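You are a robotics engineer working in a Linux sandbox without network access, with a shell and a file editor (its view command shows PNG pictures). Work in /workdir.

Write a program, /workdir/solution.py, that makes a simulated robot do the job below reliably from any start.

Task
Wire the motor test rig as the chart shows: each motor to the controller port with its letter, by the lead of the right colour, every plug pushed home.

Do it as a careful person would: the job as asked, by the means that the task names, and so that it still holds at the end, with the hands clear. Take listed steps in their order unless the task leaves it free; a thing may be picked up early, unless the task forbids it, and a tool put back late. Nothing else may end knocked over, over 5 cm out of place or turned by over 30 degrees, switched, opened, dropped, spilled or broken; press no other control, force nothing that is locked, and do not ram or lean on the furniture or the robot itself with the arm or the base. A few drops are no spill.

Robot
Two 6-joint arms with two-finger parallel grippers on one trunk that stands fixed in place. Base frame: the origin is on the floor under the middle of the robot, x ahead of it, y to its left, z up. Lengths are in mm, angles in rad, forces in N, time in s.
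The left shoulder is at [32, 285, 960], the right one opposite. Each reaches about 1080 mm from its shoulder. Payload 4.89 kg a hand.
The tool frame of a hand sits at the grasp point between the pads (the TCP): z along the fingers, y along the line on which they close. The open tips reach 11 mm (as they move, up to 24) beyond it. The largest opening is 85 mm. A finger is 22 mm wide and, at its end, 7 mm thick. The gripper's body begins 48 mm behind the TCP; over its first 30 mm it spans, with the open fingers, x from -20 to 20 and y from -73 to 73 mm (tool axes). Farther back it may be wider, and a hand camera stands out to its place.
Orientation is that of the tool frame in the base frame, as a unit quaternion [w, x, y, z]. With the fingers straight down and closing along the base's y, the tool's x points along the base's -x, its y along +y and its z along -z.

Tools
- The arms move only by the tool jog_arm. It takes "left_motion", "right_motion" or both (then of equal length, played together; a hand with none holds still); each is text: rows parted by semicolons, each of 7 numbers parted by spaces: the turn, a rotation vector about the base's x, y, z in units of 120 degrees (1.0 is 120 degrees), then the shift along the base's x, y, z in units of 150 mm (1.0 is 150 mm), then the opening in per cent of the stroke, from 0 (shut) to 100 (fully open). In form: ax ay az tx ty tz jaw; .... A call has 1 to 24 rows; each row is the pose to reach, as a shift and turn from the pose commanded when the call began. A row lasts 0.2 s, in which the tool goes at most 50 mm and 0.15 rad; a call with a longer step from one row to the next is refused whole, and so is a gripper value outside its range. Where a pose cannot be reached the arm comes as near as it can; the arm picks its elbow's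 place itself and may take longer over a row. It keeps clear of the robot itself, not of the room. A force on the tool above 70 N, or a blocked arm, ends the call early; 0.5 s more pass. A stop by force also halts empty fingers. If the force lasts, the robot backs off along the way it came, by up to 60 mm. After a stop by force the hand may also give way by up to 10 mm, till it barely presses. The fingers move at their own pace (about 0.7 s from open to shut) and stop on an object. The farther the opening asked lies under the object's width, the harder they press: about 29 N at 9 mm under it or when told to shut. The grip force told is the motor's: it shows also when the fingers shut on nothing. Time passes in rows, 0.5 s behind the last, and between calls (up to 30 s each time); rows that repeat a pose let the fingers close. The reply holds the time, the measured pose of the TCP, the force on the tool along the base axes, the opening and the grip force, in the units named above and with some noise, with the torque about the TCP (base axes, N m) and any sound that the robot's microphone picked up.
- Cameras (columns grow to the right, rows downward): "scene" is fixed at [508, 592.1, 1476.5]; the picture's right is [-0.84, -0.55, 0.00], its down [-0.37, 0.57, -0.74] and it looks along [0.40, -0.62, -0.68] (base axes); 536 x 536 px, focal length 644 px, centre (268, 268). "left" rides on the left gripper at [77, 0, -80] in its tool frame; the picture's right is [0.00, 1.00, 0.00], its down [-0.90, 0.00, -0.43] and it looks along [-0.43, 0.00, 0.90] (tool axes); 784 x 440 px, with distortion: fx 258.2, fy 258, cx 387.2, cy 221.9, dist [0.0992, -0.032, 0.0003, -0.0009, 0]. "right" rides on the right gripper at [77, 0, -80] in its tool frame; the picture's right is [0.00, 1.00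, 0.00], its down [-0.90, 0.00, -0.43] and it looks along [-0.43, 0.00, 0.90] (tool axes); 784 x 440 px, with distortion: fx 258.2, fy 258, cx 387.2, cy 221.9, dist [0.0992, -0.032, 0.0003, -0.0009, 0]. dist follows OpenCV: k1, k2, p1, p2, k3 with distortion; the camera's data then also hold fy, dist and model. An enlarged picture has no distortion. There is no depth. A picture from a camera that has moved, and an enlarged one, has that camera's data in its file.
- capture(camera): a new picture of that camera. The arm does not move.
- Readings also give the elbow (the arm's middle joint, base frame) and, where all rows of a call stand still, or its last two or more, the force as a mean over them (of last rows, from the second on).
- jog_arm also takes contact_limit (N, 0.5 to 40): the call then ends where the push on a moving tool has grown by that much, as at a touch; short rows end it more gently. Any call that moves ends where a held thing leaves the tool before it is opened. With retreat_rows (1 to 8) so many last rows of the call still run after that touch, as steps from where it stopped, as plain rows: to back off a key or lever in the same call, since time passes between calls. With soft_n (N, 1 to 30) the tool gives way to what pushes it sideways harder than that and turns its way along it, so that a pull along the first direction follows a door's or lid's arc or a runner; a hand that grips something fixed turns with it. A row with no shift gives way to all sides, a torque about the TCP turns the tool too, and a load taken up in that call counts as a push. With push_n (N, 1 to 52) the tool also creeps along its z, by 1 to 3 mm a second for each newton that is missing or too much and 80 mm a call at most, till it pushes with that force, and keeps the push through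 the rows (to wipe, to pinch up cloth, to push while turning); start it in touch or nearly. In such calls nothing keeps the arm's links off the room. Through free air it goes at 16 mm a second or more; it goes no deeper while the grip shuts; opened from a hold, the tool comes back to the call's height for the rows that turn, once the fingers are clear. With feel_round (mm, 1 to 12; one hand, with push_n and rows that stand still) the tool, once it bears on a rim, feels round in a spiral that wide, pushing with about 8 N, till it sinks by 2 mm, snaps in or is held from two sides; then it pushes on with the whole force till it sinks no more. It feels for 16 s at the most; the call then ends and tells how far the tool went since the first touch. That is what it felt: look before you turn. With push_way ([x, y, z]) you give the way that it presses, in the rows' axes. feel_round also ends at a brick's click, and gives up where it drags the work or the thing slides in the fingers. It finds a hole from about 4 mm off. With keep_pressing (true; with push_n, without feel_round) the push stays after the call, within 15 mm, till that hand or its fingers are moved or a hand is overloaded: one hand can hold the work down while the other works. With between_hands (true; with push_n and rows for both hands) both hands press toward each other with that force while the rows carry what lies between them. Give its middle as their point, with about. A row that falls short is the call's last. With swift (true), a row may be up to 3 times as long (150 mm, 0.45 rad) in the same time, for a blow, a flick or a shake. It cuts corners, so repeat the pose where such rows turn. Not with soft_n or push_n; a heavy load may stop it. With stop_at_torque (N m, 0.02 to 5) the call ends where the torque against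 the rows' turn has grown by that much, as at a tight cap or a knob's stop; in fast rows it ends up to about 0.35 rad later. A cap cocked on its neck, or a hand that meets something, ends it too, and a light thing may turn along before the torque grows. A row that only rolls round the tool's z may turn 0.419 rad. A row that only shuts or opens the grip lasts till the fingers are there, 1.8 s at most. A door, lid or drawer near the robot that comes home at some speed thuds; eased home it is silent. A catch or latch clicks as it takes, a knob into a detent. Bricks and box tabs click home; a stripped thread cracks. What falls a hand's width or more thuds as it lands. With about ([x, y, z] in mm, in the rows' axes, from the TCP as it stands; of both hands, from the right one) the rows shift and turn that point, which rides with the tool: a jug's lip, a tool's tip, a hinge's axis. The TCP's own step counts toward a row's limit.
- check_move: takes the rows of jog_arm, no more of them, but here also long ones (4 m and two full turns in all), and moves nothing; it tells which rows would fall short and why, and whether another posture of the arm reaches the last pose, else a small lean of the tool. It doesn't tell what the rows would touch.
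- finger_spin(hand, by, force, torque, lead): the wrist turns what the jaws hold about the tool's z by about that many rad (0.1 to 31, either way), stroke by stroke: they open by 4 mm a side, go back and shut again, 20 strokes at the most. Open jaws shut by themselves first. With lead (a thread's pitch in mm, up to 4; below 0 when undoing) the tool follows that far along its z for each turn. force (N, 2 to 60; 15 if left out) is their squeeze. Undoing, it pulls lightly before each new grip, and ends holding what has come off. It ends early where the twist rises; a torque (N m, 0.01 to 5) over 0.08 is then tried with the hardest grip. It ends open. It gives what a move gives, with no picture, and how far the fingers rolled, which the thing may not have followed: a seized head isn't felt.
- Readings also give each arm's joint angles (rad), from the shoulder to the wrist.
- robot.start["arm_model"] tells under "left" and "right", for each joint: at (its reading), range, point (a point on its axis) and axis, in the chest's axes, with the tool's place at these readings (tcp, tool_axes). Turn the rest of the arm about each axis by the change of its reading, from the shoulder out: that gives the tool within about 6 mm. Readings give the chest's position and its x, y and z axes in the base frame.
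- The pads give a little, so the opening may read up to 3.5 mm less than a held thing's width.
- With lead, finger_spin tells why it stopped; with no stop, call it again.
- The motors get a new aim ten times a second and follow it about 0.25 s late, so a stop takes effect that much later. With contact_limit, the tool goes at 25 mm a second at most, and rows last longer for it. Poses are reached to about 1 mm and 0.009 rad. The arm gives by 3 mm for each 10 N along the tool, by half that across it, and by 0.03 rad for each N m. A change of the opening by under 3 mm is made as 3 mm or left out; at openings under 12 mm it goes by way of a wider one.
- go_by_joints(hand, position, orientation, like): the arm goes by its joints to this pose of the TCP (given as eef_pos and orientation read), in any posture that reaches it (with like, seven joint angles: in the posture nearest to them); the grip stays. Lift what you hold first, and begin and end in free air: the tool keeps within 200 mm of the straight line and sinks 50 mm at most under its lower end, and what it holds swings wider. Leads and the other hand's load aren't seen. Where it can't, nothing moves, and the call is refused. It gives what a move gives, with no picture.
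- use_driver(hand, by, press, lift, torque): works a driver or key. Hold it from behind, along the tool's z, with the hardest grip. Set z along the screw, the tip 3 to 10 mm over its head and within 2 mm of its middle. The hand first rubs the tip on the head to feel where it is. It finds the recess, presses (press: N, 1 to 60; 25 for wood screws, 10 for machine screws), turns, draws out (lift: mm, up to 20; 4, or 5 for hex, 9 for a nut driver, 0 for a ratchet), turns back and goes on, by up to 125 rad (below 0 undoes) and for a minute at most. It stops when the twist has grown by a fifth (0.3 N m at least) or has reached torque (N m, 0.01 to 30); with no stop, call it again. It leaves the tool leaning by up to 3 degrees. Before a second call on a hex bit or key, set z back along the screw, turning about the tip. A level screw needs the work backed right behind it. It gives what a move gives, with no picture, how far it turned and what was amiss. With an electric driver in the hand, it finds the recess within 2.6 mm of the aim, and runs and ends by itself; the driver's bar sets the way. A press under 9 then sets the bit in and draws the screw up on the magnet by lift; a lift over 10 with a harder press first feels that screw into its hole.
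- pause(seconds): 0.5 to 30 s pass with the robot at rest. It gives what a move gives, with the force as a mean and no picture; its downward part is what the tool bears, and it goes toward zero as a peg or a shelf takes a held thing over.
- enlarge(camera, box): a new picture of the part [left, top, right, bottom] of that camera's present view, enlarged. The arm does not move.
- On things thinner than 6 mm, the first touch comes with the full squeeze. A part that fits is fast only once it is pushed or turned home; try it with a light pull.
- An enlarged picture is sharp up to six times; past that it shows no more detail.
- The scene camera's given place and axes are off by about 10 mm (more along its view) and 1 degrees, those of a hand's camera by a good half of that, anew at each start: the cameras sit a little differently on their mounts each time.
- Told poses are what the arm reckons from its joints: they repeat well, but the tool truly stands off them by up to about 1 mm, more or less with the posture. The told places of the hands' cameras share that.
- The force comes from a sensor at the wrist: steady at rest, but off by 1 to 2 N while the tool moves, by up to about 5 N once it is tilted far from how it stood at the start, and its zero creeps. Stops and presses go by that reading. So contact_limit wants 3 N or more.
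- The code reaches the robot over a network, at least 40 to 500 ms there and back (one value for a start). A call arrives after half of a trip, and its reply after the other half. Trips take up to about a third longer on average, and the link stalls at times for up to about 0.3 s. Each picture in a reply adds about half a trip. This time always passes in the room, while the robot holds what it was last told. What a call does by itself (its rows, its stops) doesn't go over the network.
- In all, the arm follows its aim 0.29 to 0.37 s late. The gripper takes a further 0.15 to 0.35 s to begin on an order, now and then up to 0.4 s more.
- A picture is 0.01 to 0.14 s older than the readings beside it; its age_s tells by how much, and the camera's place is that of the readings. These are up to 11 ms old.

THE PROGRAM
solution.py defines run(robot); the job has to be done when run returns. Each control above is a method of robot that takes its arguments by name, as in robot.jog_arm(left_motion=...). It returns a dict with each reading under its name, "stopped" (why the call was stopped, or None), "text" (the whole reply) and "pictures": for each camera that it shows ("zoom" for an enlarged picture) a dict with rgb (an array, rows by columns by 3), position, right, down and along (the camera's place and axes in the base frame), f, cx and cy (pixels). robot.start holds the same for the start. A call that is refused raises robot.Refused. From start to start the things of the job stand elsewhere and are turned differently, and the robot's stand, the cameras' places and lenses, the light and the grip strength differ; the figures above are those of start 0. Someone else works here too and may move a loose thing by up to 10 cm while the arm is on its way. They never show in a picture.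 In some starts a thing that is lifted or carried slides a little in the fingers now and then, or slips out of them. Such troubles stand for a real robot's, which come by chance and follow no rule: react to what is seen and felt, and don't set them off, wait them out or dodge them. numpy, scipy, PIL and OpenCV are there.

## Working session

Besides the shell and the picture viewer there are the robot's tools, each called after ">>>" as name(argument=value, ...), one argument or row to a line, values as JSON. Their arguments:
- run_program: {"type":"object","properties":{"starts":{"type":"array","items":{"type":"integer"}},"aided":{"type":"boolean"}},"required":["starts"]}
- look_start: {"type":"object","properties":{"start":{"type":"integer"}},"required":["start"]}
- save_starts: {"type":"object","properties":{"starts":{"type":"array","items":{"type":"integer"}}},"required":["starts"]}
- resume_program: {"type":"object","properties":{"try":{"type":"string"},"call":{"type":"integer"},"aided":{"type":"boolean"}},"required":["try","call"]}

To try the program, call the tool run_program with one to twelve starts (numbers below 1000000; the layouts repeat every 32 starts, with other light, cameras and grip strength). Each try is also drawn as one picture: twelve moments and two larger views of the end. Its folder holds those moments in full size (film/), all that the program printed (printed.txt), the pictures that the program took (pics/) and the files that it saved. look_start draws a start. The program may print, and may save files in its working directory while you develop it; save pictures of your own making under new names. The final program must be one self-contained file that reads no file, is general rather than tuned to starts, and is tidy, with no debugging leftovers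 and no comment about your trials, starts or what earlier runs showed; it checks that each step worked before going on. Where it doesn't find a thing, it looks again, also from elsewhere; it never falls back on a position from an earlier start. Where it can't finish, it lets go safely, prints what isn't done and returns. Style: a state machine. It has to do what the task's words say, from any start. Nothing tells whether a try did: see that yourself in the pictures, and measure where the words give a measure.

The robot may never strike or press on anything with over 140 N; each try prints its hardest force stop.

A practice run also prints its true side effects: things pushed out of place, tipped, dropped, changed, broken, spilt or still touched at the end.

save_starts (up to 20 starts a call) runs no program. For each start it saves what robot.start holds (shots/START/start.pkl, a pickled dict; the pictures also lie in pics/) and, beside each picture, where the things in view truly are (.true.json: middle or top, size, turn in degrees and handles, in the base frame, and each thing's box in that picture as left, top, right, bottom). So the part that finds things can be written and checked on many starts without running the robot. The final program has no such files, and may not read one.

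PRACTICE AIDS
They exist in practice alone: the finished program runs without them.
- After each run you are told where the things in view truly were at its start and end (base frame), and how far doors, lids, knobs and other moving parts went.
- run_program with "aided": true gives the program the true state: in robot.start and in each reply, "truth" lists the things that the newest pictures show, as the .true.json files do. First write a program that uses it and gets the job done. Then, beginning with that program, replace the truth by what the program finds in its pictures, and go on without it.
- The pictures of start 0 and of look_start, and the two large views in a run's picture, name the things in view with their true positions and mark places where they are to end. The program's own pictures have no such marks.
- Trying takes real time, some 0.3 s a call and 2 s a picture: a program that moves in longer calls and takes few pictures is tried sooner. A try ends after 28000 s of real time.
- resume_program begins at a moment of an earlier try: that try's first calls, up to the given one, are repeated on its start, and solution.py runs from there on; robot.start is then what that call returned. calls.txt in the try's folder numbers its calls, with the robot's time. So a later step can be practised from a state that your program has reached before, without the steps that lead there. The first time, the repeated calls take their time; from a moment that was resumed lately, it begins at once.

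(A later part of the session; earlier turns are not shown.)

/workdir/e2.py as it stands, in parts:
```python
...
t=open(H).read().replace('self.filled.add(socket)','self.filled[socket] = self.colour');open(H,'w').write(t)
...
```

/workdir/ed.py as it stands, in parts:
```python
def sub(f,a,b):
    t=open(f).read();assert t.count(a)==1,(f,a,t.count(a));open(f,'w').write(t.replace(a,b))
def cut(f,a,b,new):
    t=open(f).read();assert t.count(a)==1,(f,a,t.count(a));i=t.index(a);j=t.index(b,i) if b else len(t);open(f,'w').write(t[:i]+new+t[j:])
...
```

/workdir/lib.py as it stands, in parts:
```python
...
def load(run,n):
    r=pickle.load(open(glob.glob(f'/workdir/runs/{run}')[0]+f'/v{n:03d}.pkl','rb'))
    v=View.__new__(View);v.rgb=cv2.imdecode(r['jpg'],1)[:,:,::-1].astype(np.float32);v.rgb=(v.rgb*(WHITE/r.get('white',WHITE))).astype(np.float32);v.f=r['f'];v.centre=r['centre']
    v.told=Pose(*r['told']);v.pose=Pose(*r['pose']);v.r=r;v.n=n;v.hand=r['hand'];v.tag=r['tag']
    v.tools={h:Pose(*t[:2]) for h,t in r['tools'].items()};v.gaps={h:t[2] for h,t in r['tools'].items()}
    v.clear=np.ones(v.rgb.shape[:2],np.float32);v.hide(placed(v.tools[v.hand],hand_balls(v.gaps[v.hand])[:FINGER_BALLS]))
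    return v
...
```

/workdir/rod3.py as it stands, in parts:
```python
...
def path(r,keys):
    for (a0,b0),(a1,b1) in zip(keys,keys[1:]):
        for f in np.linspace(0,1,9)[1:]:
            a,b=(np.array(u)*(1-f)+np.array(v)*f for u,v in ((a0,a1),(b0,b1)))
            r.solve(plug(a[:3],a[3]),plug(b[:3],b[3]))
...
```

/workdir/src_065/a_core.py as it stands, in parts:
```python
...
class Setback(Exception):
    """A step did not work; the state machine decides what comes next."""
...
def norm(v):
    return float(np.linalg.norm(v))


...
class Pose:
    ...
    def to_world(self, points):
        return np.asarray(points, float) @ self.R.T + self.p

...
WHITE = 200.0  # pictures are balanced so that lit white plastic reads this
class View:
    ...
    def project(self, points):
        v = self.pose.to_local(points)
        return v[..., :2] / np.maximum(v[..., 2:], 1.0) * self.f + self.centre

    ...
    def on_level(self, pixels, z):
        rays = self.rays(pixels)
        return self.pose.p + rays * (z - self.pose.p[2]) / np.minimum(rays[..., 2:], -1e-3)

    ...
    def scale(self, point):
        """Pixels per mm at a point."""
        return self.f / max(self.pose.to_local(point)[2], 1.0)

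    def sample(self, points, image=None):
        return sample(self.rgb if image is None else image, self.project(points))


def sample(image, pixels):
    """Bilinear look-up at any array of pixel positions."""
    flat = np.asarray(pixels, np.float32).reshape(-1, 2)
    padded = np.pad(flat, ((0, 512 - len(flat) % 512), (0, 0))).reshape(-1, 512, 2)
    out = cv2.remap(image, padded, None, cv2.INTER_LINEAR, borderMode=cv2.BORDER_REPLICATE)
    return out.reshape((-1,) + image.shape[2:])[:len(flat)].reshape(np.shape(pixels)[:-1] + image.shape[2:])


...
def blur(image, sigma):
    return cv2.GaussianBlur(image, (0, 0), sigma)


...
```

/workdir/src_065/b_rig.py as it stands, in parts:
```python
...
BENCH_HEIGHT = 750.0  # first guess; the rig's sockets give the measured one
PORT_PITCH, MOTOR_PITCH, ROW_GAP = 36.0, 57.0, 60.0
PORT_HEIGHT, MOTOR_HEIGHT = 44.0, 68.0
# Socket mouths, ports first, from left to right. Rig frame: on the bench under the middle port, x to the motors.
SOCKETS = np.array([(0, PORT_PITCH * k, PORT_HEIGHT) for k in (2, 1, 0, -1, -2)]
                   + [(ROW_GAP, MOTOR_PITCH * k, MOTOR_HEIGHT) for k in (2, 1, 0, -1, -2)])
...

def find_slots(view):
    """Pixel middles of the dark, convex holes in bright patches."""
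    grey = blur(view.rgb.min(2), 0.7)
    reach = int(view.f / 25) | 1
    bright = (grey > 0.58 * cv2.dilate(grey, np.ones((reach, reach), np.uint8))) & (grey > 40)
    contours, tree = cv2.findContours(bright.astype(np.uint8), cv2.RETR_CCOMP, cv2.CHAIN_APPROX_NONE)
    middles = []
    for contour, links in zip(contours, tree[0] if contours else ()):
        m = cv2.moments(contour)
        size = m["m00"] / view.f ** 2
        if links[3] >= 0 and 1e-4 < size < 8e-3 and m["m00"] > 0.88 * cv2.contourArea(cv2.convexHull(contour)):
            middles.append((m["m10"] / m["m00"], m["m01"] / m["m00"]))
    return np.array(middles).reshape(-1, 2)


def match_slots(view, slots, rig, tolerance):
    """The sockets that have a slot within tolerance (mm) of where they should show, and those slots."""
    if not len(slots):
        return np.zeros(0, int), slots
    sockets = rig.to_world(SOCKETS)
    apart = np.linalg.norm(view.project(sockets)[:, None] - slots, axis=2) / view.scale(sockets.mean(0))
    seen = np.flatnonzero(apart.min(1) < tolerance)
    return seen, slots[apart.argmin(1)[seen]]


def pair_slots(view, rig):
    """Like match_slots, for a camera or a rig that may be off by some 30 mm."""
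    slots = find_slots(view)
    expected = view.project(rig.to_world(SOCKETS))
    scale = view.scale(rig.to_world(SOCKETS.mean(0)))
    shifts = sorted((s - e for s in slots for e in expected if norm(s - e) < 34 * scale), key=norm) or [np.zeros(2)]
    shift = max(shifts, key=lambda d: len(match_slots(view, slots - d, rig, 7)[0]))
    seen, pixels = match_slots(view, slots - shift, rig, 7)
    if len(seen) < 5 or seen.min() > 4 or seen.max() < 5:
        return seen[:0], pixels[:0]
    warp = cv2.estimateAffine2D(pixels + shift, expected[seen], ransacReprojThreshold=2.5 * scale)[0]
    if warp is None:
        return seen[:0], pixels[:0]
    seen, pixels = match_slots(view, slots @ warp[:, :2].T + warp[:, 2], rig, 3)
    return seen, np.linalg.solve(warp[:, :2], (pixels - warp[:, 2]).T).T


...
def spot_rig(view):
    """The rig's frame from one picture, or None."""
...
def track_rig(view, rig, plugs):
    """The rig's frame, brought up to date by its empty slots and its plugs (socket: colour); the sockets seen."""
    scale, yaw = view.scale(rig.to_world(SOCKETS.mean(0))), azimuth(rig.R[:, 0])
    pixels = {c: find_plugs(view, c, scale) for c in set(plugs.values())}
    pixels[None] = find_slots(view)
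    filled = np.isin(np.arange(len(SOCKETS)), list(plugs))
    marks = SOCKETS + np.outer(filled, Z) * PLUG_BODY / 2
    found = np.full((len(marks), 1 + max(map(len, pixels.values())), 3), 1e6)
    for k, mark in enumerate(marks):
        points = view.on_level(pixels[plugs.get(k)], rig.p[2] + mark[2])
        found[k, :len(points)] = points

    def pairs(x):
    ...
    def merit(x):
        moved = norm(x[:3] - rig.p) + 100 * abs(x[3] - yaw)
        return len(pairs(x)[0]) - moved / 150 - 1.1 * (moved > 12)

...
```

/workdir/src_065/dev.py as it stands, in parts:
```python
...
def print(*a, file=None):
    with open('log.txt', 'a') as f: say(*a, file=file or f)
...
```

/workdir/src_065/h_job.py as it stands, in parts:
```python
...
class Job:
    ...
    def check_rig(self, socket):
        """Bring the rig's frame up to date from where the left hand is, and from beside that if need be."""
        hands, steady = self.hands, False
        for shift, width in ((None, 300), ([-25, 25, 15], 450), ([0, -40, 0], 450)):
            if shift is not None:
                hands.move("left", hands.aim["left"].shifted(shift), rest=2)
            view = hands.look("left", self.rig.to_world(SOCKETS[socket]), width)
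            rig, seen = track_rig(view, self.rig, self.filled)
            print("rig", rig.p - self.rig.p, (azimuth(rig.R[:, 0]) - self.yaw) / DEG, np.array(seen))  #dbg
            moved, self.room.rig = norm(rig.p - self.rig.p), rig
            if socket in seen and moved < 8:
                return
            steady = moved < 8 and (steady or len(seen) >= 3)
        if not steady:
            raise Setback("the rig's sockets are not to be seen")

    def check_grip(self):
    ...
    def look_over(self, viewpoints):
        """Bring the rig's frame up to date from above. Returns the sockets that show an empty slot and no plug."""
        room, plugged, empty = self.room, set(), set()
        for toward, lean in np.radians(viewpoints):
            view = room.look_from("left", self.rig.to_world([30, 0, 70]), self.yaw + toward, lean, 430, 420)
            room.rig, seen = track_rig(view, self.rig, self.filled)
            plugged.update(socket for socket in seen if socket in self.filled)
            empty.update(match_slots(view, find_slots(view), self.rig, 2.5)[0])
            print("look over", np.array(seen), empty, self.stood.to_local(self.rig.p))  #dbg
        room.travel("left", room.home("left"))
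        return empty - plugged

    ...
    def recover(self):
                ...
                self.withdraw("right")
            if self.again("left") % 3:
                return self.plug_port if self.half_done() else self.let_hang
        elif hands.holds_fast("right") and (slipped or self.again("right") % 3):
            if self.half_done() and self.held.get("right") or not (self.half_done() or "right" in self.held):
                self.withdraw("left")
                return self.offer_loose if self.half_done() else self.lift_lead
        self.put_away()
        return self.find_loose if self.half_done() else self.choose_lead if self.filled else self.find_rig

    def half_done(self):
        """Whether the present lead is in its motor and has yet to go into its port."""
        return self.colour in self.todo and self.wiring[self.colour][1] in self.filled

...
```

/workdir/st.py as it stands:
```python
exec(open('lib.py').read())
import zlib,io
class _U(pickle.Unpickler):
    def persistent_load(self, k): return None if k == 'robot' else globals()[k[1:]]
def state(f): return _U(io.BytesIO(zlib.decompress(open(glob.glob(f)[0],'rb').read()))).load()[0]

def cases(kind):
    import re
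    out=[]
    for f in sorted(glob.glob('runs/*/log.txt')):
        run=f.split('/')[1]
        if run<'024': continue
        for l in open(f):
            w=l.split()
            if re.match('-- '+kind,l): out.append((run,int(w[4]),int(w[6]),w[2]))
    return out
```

View /workdir/v/a.jpg

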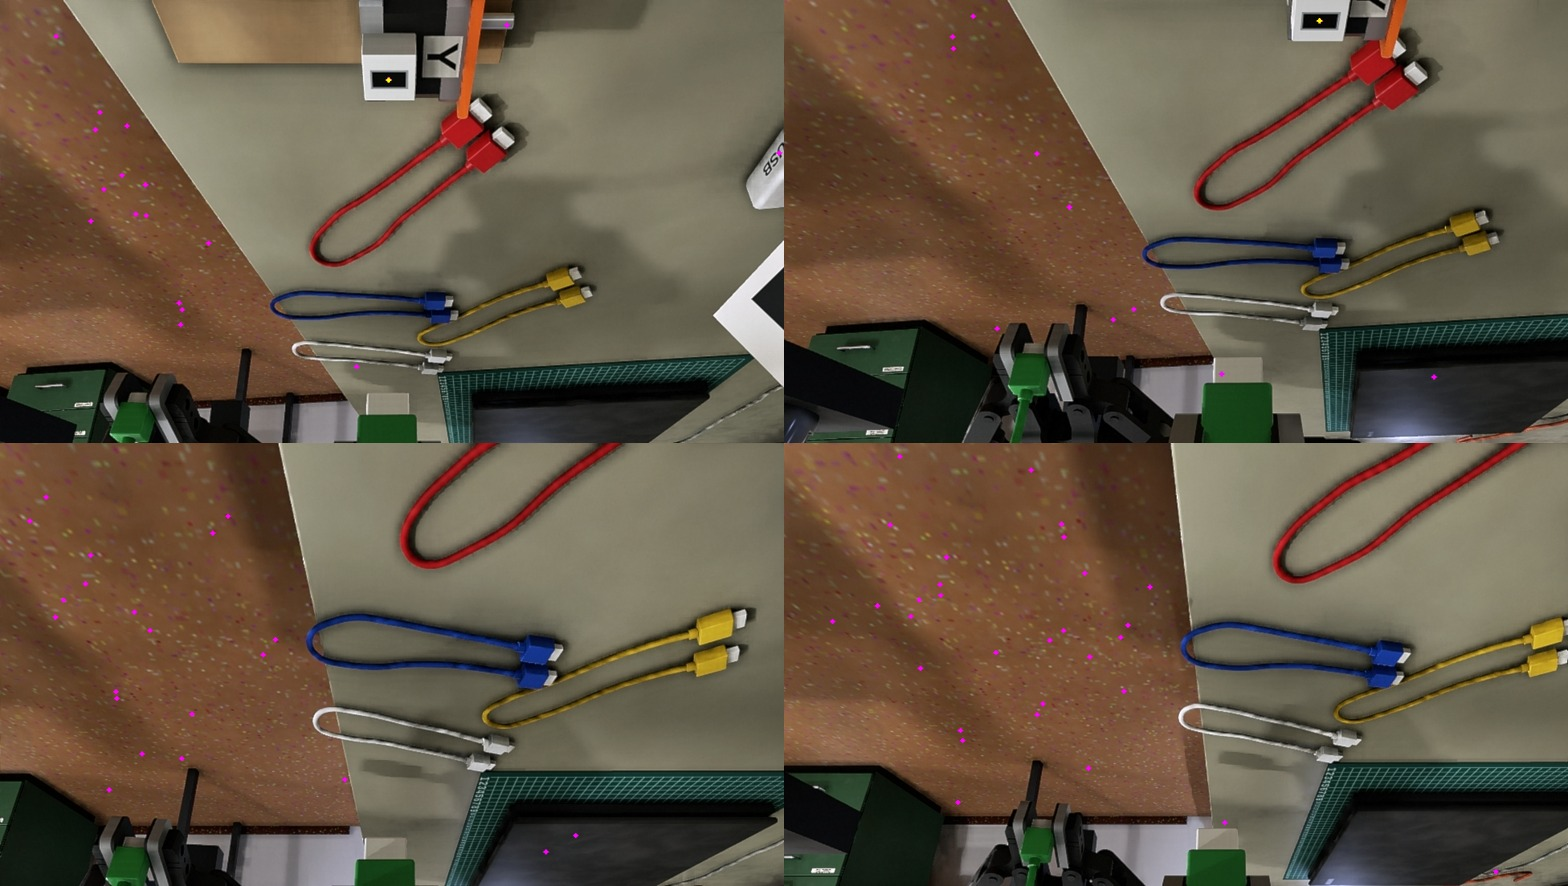

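```bash
cd /workdir; nproc; cat > t71.py <<'E'
exec(open('st.py').read())
import multiprocessing as mp,re
def feats(view):
    grey = blur(view.rgb.min(2), 0.7)
    reach = int(view.f / 25) | 1
    top=cv2.dilate(grey, np.ones((reach, reach), np.uint8))
    bright = (grey > 0.58 * top) & (grey > 40)
    contours, tree = cv2.findContours(bright.astype(np.uint8), cv2.RETR_CCOMP, cv2.CHAIN_APPROX_NONE)
    out=[]
    for contour, links in zip(contours, tree[0] if contours else ()):
        m = cv2.moments(contour)
        size = m["m00"] / view.f ** 2
        if links[3] >= 0 and 1e-4 < size < 8e-3 and m["m00"] > 0.88 * cv2.contourArea(cv2.convexHull(contour)):
            c=np.array((m["m10"] / m["m00"], m["m01"] / m["m00"]))
            pts=contour[:,0].astype(float)
            ring=sample(view.rgb,c+(pts-c)*1.25)
            rg=np.median(ring,0)
            out.append((c,pts,sample(grey,c[None])[0],rg.min(),rg.min()/rg.max(),sample(top,c[None])[0]))
    return out
def do(run):
    rows=[]
    try: L=open(f'runs/{run}/log.txt').read().split('\n')
    except: return rows
    st=[(l.split()[1],int(l.split()[4]),int(l.split()[6])) for l in L if l.startswith('-- ')]
    for (name,call,pic),(n2,c2,p2) in zip(st,st[1:]):
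        if name not in('plug_motor','plug_port','measure_rig','find_rig'): continue
        if n2=='recover' or run=='065_start166' and 60<call<140: continue
        try:
            nx=(n2,c2)
            if name=='find_rig': nx=[(a,b) for a,b,_ in st if b>call and a in('study_chart','clear_rig')][0]
            rig=state(f'runs/{run}/state_{nx[1]:03d}_{nx[0]}.bin').rig
        except Exception as e: continue
        for n in range(pic,p2):
            try: v=load(run,n)
            except: continue
            if v.tag not in('check_rig','look_from','find_rig'): continue
            S=rig.to_world(SOCKETS);P=v.project(S)
            for c,pts,hole,ring,neutral,top in feats(v):
                d=np.linalg.norm(P-c,axis=1)/v.scale(S.mean(0));k=d.argmin()
                z=S[k,2] if d[k]<12 else rig.p[2]+56
                w=v.on_level(pts,z)[:,:2].astype(np.float32)
                rows.append((run,n,name,d[k],cv2.contourArea(w-w.mean(0)),hole,ring,neutral,top,c[0],c[1]))
    return rows
runs=[os.path.basename(r) for r in sorted(glob.glob('runs/0[456]*_start*'))]
with mp.Pool(4) as p: R=sum(p.map(do,runs),[])
pickle.dump(R,open('slots.pkl','wb'));print(len(runs),len(R))
E
time python3 t71.py
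```

```text
2
125 25342
real	0m49.984s
user	1m29.046s
sys	0m3.748s
```

```bash
cd /workdir; cat > t72.py <<'E'
import pickle,numpy as np
np.set_printoptions(precision=2,suppress=True,linewidth=200)
R=pickle.load(open('slots.pkl','rb'))
for name in('plug_motor','plug_port','measure_rig','find_rig'):
    A=np.array([r[3:] for r in R if r[2]==name]);t=A[:,0]<(2.5 if 'plug' in name else 6)
    print(name,t.sum(),(~t).sum())
    q=[0,.1,1,5,50,95,99,99.9,100]
    for lab,x in(('area',A[:,1]),('hole',A[:,2]),('ring',A[:,3]),('neutral',A[:,4]),('top',A[:,5]),('hole/top',A[:,2]/A[:,5])):
        print('  %-9s'%lab,np.percentile(x[t],q),np.percentile(x[~t],[1,5,25,50,75,95,99]))
    for lab,k in(('h/t<.4',A[:,2]/A[:,5]<.4),('top>80',A[:,5]>80),('neut>.7',A[:,4]>.7),('area',(A[:,1]>35)&(A[:,1]<150))):
        print('   ',lab,(~k&t).sum(),(k&~t).sum())
E
python3 t72.py
```

```text
plug_motor 999 4071
  area      [ 75.88  76.53  77.73  79.11  83.49  90.82  94.58 104.59 104.68] [   2.96    5.79   15.22   33.88   93.83  931.31 5739.12]
  hole      [ 0.13  0.14  0.3   0.92 11.02 25.57 32.22 37.27 37.4 ] [ 15.43  28.1   38.74  49.    73.31 134.34 234.64]
  ring      [141.44 146.66 155.2  168.64 202.82 228.76 238.11 248.38 254.  ] [ 41.14  41.67  46.41  61.43 147.16 220.14 236.17]
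  neutral   [0.91 0.93 0.94 0.96 0.98 1.   1.   1.   1.  ] [0.39 0.41 0.45 0.53 0.97 0.99 0.99]
  top       [ 77.63  80.59  97.12 123.54 186.75 227.6  238.79 249.15 249.91] [ 47.83  53.5   76.41 102.26 202.38 232.64 245.5 ]
  hole/top  [0.   0.   0.   0.   0.06 0.15 0.2  0.27 0.29] [0.09 0.14 0.51 0.55 0.58 0.94 0.99]
    h/t<.4 0 657
    top>80 1 2914
    neut>.7 0 1838
    area 0 1181
plug_port 1841 2087
  area      [10.38 13.38 33.88 67.69 82.26 88.34 90.6  93.88 94.23] [  2.67   3.55   6.64   7.75  37.7  138.07 636.23]
  hole      [  1.46   1.98   5.68  15.42  39.88  96.24 113.81 126.64 133.95] [  3.63   5.58  10.69  20.65  64.99 105.33 119.59]
  ring      [104.58 118.79 139.68 150.76 183.35 215.7  227.85 241.24 243.76] [ 41.24  47.37  82.7  143.48 178.27 208.95 224.19]
  neutral   [0.9  0.9  0.92 0.94 0.98 1.   1.   1.   1.  ] [0.46 0.56 0.86 0.96 0.98 0.99 1.  ]
  top       [127.71 133.06 145.01 156.37 191.55 224.45 237.37 248.66 253.49] [ 45.18  70.08 128.16 161.92 189.14 212.74 228.64]
  hole/top  [0.01 0.01 0.03 0.08 0.22 0.47 0.53 0.56 0.58] [0.03 0.04 0.06 0.12 0.53 0.58 0.86]
    h/t<.4 187 1201
    top>80 0 1913
    neut>.7 0 1794
    area 22 455
measure_rig 8607 5143
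  area      [  5.3   25.31  64.67  74.24  83.42  92.25  96.95 104.77 111.35] [  3.67   4.58  13.44  74.76  84.56  97.85 281.28]
  hole      [  0.02   0.39   1.35   3.86  17.7   63.93  93.38 117.   135.49] [  1.59   4.61  12.98  25.32  52.51  99.96 123.82]
  ring      [ 97.74 115.95 134.3  150.53 188.89 222.23 234.59 246.97 260.56] [ 41.46  44.36  91.06 158.76 182.95 210.91 231.55]
  neutral   [0.78 0.8  0.83 0.85 0.96 1.   1.   1.   1.  ] [0.38 0.43 0.8  0.9  0.94 0.98 0.99]
  top       [115.05 122.13 139.63 155.89 195.09 227.75 239.87 252.79 259.76] [ 53.73  71.34 137.92 173.48 194.93 224.17 248.6 ]
  hole/top  [0.   0.   0.01 0.02 0.09 0.32 0.47 0.55 0.58] [0.01 0.03 0.07 0.14 0.53 0.6  0.94]
    h/t<.4 188 3392
    top>80 0 4746
    neut>.7 0 4039
    area 25 3030
find_rig 1218 1376
  area      [ 35.27  45.    56.43  70.96  87.18  97.8  100.67 104.67 107.8 ] [   9.59   27.63   83.32   98.76  270.72 5296.49 6866.5 ]
  hole      [  0.52   0.92   1.6    3.09  18.26  59.94  97.69 122.17 138.93] [  1.93   5.21  17.84  39.25  81.82 178.06 208.18]
  ring      [ 98.16 110.49 120.93 143.39 186.45 223.13 235.18 241.93 243.58] [ 41.52  51.19 125.75 163.41 185.44 211.27 235.31]
  neutral   [0.81 0.81 0.83 0.85 0.96 1.   1.   1.   1.  ] [0.43 0.61 0.86 0.91 0.96 0.98 0.99]
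  top       [112.58 114.71 128.72 152.79 195.5  230.33 240.18 252.68 253.81] [ 46.09  69.91 146.28 178.54 197.47 224.73 247.96]
  hole/top  [0.   0.01 0.01 0.02 0.09 0.29 0.47 0.56 0.6 ] [0.01 0.03 0.1  0.28 0.53 0.96 0.98]
    h/t<.4 28 822
    top>80 0 1251
    neut>.7 0 1239
    area 0 709
```

```bash
cd /workdir; python3 - <<'E'
import glob,re,numpy as np,collections
for f in sorted(glob.glob('runs/*/log.txt')):
    run=f.split('/')[1]
    for l in open(f):
        m=re.match(r'rig \[([^\]]*)\] (\S+) (.*)',l)
        if m:
            v=np.array(m[1].split(),float)
            if np.linalg.norm(v)>6 and '166' not in run: print(run,l.strip())
C=collections.Counter()
for f in sorted(glob.glob('runs/*/log.txt')):
    for l in open(f):
        if l.startswith('SETBACK'): C[re.sub('red|green|blue|yellow|white','*',l.split(']')[-1].strip())[:90]]+=1
for k,v in C.most_common(30): print(v,k)
import pickle
R=pickle.load(open('slots.pkl','rb'))
for name in('plug_motor','plug_port','measure_rig','find_rig'):
    A=np.array([r[3:] for r in R if r[2]==name]);t=A[:,0]<(2.5 if 'plug' in name else 6)
    k=(A[:,3]>85)&(A[:,4]>.7)
    k2=k&(A[:,1]>25)&(A[:,1]<150)
    print(name,len({r[:2] for r in R if r[2]==name}),(~k&t).sum(),(k&~t).sum(),(~k2&t).sum(),(k2&~t).sum(),(k2&(A[:,0]>12)).sum(),(k2&(A[:,0]>12)&(A[:,2]/A[:,5]<.5)).sum())
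E
```

```text
028_start3 rig [-42.2    5.06   0.  ] 7.892806001936207 [3 4]
028_start3 rig [-2.72 24.91  0.  ] -9.256357323840941 [0 2 3 4]
028_start3 rig [-11.97   0.3    0.  ] -4.272066649871427 [0 1 2 3 4 5 8]
055_start49 rig [-6.65 -1.78  0.  ] 0.0 [3]
056_start69 rig [-69.42 -72.54   0.  ] 1.946591345921982 [0 4]
056_start69 rig [-28.07 -25.45   0.  ] -2.183821749997764 [0 4]
056_start69 rig [-59.42 -65.18   0.  ] 0.5246560505512259 [2 4]
056_start69 rig [6.09 4.4  0.  ] 0.0 [2]
056_start69 rig [ -6.99 -18.66   0.  ] 4.5597200499115225 [0 2]
056_start69 rig [-65.89 -26.42   0.  ] -14.143089967050926 [2 6 7]
056_start69 rig [-64.98 -42.68   0.  ] 16.811194119478422 [2 4 6 7]
056_start69 rig [ 18.24 -48.49   0.  ] -13.691291023666615 [0 4 6]
058_start112 rig [ 6.03 -0.29  0.  ] -1.1598735146544297 [0 1 5]
51 Setback('there is no free way')
33 Setback('could not find the * lead')
32 another lead hangs on the * one
24 Setback('the arms have no pose for this step')
23 Setback('something slipped in the left fingers')
16 the * plug did not snap home
16 Setback('something slipped in the right fingers')
12 the arms have no pose for this step
11 the two arms have no free way
10 Setback('the * plug did not snap home')
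9 Setback('the fingers missed the * cord')
8 the right arm has no free way
7 the left arm did not get where it should
7 Setback('the left arm did not get where it should')
7 Setback("the rig's sockets are not to be seen")
7 Setback('the right camera has no free viewpoint')
6 could not find the * lead
6 could not find the * plug
6 the fingers did not close squarely on the * plug
6 Setback('could not find the * plug')
6 Setback('the left hand cannot get at the * plug')
5 Setback('could not find the loose * plug')
5 Setback('the right arm did not get where it should')
4 a pose is out of the left arm's reach
4 the * plug is not where it was seen
4 there is no free way
4 Setback('could not find a loose * plug')
3 the * lead is no longer where it was
3 Setback('a move ended early: stopped in row 14 (right hand): the held thing left the tool;
2 the fingers missed the * cord
plug_motor 493 0 1569 0 595 517 303
plug_port 495 0 1535 10 355 308 144
measure_rig 1169 0 3832 8 2900 379 232
find_rig 177 0 1144 0 582 144 60
```

```bash
cd /workdir; cat ed.py; grep -n "find_slots" src/[a-h]_*.py; cat > e70.py <<'E'
from ed import *
cut(B,'def find_slots(view):','def match_slots(','''def find_slots(view, bench):
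    """Pixel middles of the dark, convex holes in white patches that would be of a slot's size on the rig."""
    grey = blur(view.rgb.min(2), 0.7)
    reach = int(view.f / 25) | 1
    bright = (grey > 0.58 * cv2.dilate(grey, np.ones((reach, reach), np.uint8))) & (grey > 40)
    contours, tree = cv2.findContours(bright.astype(np.uint8), cv2.RETR_CCOMP, cv2.CHAIN_APPROX_NONE)
    middles = []
    for contour, links in zip(contours, tree[0] if contours else ()):
        m, outline = cv2.moments(contour), contour[:, 0]
        if links[3] >= 0 and m["m00"] > max(1e-4 * view.f ** 2, 0.88 * cv2.contourArea(cv2.convexHull(contour))):
            middle = np.array([m["m10"], m["m01"]]) / m["m00"]
            rim = np.median(sample(view.rgb, middle + 1.25 * (outline - middle)), axis=0)
            area = cv2.contourArea(view.on_level(outline, bench + SOCKETS[:, 2].mean())[:, :2].astype(np.float32))
            if 0.25 < area / SLOT_AREA < 2 and rim.min() > max(0.37 * WHITE, 0.65 * rim.max()):
                middles.append(middle)
    return np.array(middles).reshape(-1, 2)


''')
sub(B,'PORT_HEIGHT, MOTOR_HEIGHT = 44.0, 68.0\n','PORT_HEIGHT, MOTOR_HEIGHT = 44.0, 68.0\nSLOT_AREA = 83.0\n')
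sub(B,'''    slots = find_slots(view)
    expected''','''    slots = find_slots(view, rig.p[2])
    expected''')
sub(B,'''    slots = find_slots(view)
    best''','''    slots = find_slots(view, BENCH_HEIGHT)
    best''')
sub(B,'pixels[None] = find_slots(view)','pixels[None] = find_slots(view, rig.p[2])')
sub(B,'moved / 150 - 1.1 * (moved > 12)','moved / 150 - 1.6 * (moved > 12)')
sub(H,'find_slots(view), self.rig, 2.5)','find_slots(view, self.rig.p[2]), self.rig, 2.5)')
sub(H,'hands, steady = self.hands, False\n','hands, before, steady = self.hands, self.rig, False\n')
sub(H,'''        if not steady:
            raise Setback("the rig's''','''        if not steady:
            self.room.rig = before
            raise Setback("the rig's''')
sub(H,'''        return self.find_loose if self.half_done() else self.choose_lead if self.filled else self.find_rig
''','''        return self.find_loose if self.half_done() else self.look_again if self.filled else self.find_rig

    def look_again(self):
        """See where the partly wired rig stands now."""
        self.look_over([(0, 12)])
        return self.choose_lead
''')
E
python3 e70.py; diff -r src src_065 | grep -c '^[<>]'
cat > t73.py <<'E'
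exec(open('st.py').read())
import multiprocessing as mp
def do(run):
    rows=[]
    try: L=open(f'runs/{run}/log.txt').read().split('\n')
    except: return rows
    st=[(l.split()[1],int(l.split()[4]),int(l.split()[6])) for l in L if l.startswith('-- ')]
    done=False
    for (name,call,pic),(n2,c2,p2) in zip(st,st[1:]):
        if name not in('plug_motor','plug_port','measure_rig','find_rig'): continue
        if run in('065_start166','056_start69') and done: break
        try: j=state(f'runs/{run}/state_{call:03d}_{name}.bin')
        except Exception as e: continue
        try: V=[load(run,n) for n in range(pic,p2)]
        except: continue
        if name=='find_rig':
            r=[spot_rig(v) for v in V]
            rows.append((run,name,call,r and r[-1] is not None))
        elif name=='measure_rig':
            rows.append((run,name,call,[len(pair_slots(v,j.rig)[0]) for v in V]))
        else:
            v=[v for v in V if v.tag=='check_rig']
            if not v: continue
            rig,seen=track_rig(v[0],j.rig,j.filled)
            rows.append((run,name,call,norm(rig.p-j.rig.p),j.wiring[j.colour][name=='plug_motor'] in seen,len(seen),len(v)))
            done=True
    return rows
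runs=[os.path.basename(r) for r in sorted(glob.glob('runs/0[56]*_start*')) if r>'runs/055']
with mp.Pool(2) as p: R=sum(p.map(do,runs),[])
print(len(R))
for r in R:
    if r[1]=='find_rig' and not r[3] or r[1]=='measure_rig' and (sum(k>=5 for k in r[3][:5])<4 or min(r[3][5:]+[9])<5) or 'plug' in r[1] and (r[3]>5 or not r[4] or r[6]>1): print(r)
E
time python3 t73.py
```

```text
def sub(f,a,b):
    t=open(f).read();assert t.count(a)==1,(f,a,t.count(a));open(f,'w').write(t.replace(a,b))
def cut(f,a,b,new):
    t=open(f).read();assert t.count(a)==1,(f,a,t.count(a));i=t.index(a);j=t.index(b,i) if b else len(t);open(f,'w').write(t[:i]+new+t[j:])
A,B,C,D,E,F,H=['/workdir/src/'+n+'.py' for n in 'a_core b_rig c_chart d_leads e_room f_plug h_job'.split()]
src/b_rig.py:19:def find_slots(view):
src/b_rig.py:46:    slots = find_slots(view)
src/b_rig.py:67:    slots = find_slots(view)
src/b_rig.py:127:    pixels[None] = find_slots(view)
src/h_job.py:747:            empty.update(match_slots(view, find_slots(view), self.rig, 2.5)[0])
36
896
('055_start48', 'plug_port', 358, 0.20040222130949725, False, 2, 3)
('055_start49', 'plug_port', 335, 0.0, False, 0, 3)
('055_start49', 'plug_port', 345, 0.0, False, 0, 2)
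('055_start50', 'plug_port', 682, 0.5316834811068251, False, 3, 3)
('055_start62', 'plug_port', 605, 2.100926314548858, False, 4, 3)
('056_start79', 'plug_motor', 248, 5.308167575986929, True, 5, 1)
('056_start80', 'plug_port', 372, 1.563088480455193, False, 3, 3)
('057_start109', 'plug_motor', 409, 0.1772868888431578, False, 6, 3)
('058_start112', 'plug_motor', 411, 6.0379268444019765, True, 3, 1)
('058_start113', 'plug_port', 89, 0.5102793985796986, False, 7, 3)
('058_start113', 'plug_port', 266, 0.7650496647295292, False, 5, 3)
('058_start113', 'plug_port', 429, 0.46095758324472624, False, 5, 3)
('058_start130', 'plug_port', 396, 0.811791849360438, False, 3, 2)
('059_start123', 'plug_port', 420, 0.2577835677107121, False, 2, 3)
('065_start166', 'plug_motor', 66, 0.1556298981410905, True, 1, 3)
real	1m12.987s
user	2m13.675s
sys	0m2.912s
```

```bash
cd /workdir; awk 'length>120 && !/#dbg$/' src/[a-h]_*.py; ./mk.py src/main.py && python3 -c "import solution" && echo ok; cat src/main.py
```

```text
ok

PEEK += ['plug_port', 'fetch_lead', 'return_rig']
def run(robot):
    import traceback
    job, state = begin(robot)
    n = 0
    while state is not None:
        try:
            state = steps(job, state)
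        except Exception as e:
            tb = [f.name for f in traceback.extract_tb(e.__traceback__) if f.name not in ('g', '_dplay')][2:]
            print('SETBACK', job.colour, tb, repr(e)); say('SB', CALLS[0], job.colour, '>'.join(tb[:3]), str(e)[:60] if isinstance(e, Setback) else repr(e))
            peek(job, 'fail'); n += 1
            state = job.recover if n < 12 else job.stop if n == 12 else None
    say('filled', len(job.filled), 'todo', job.todo, 'real', round(time.time() - _T0))
```

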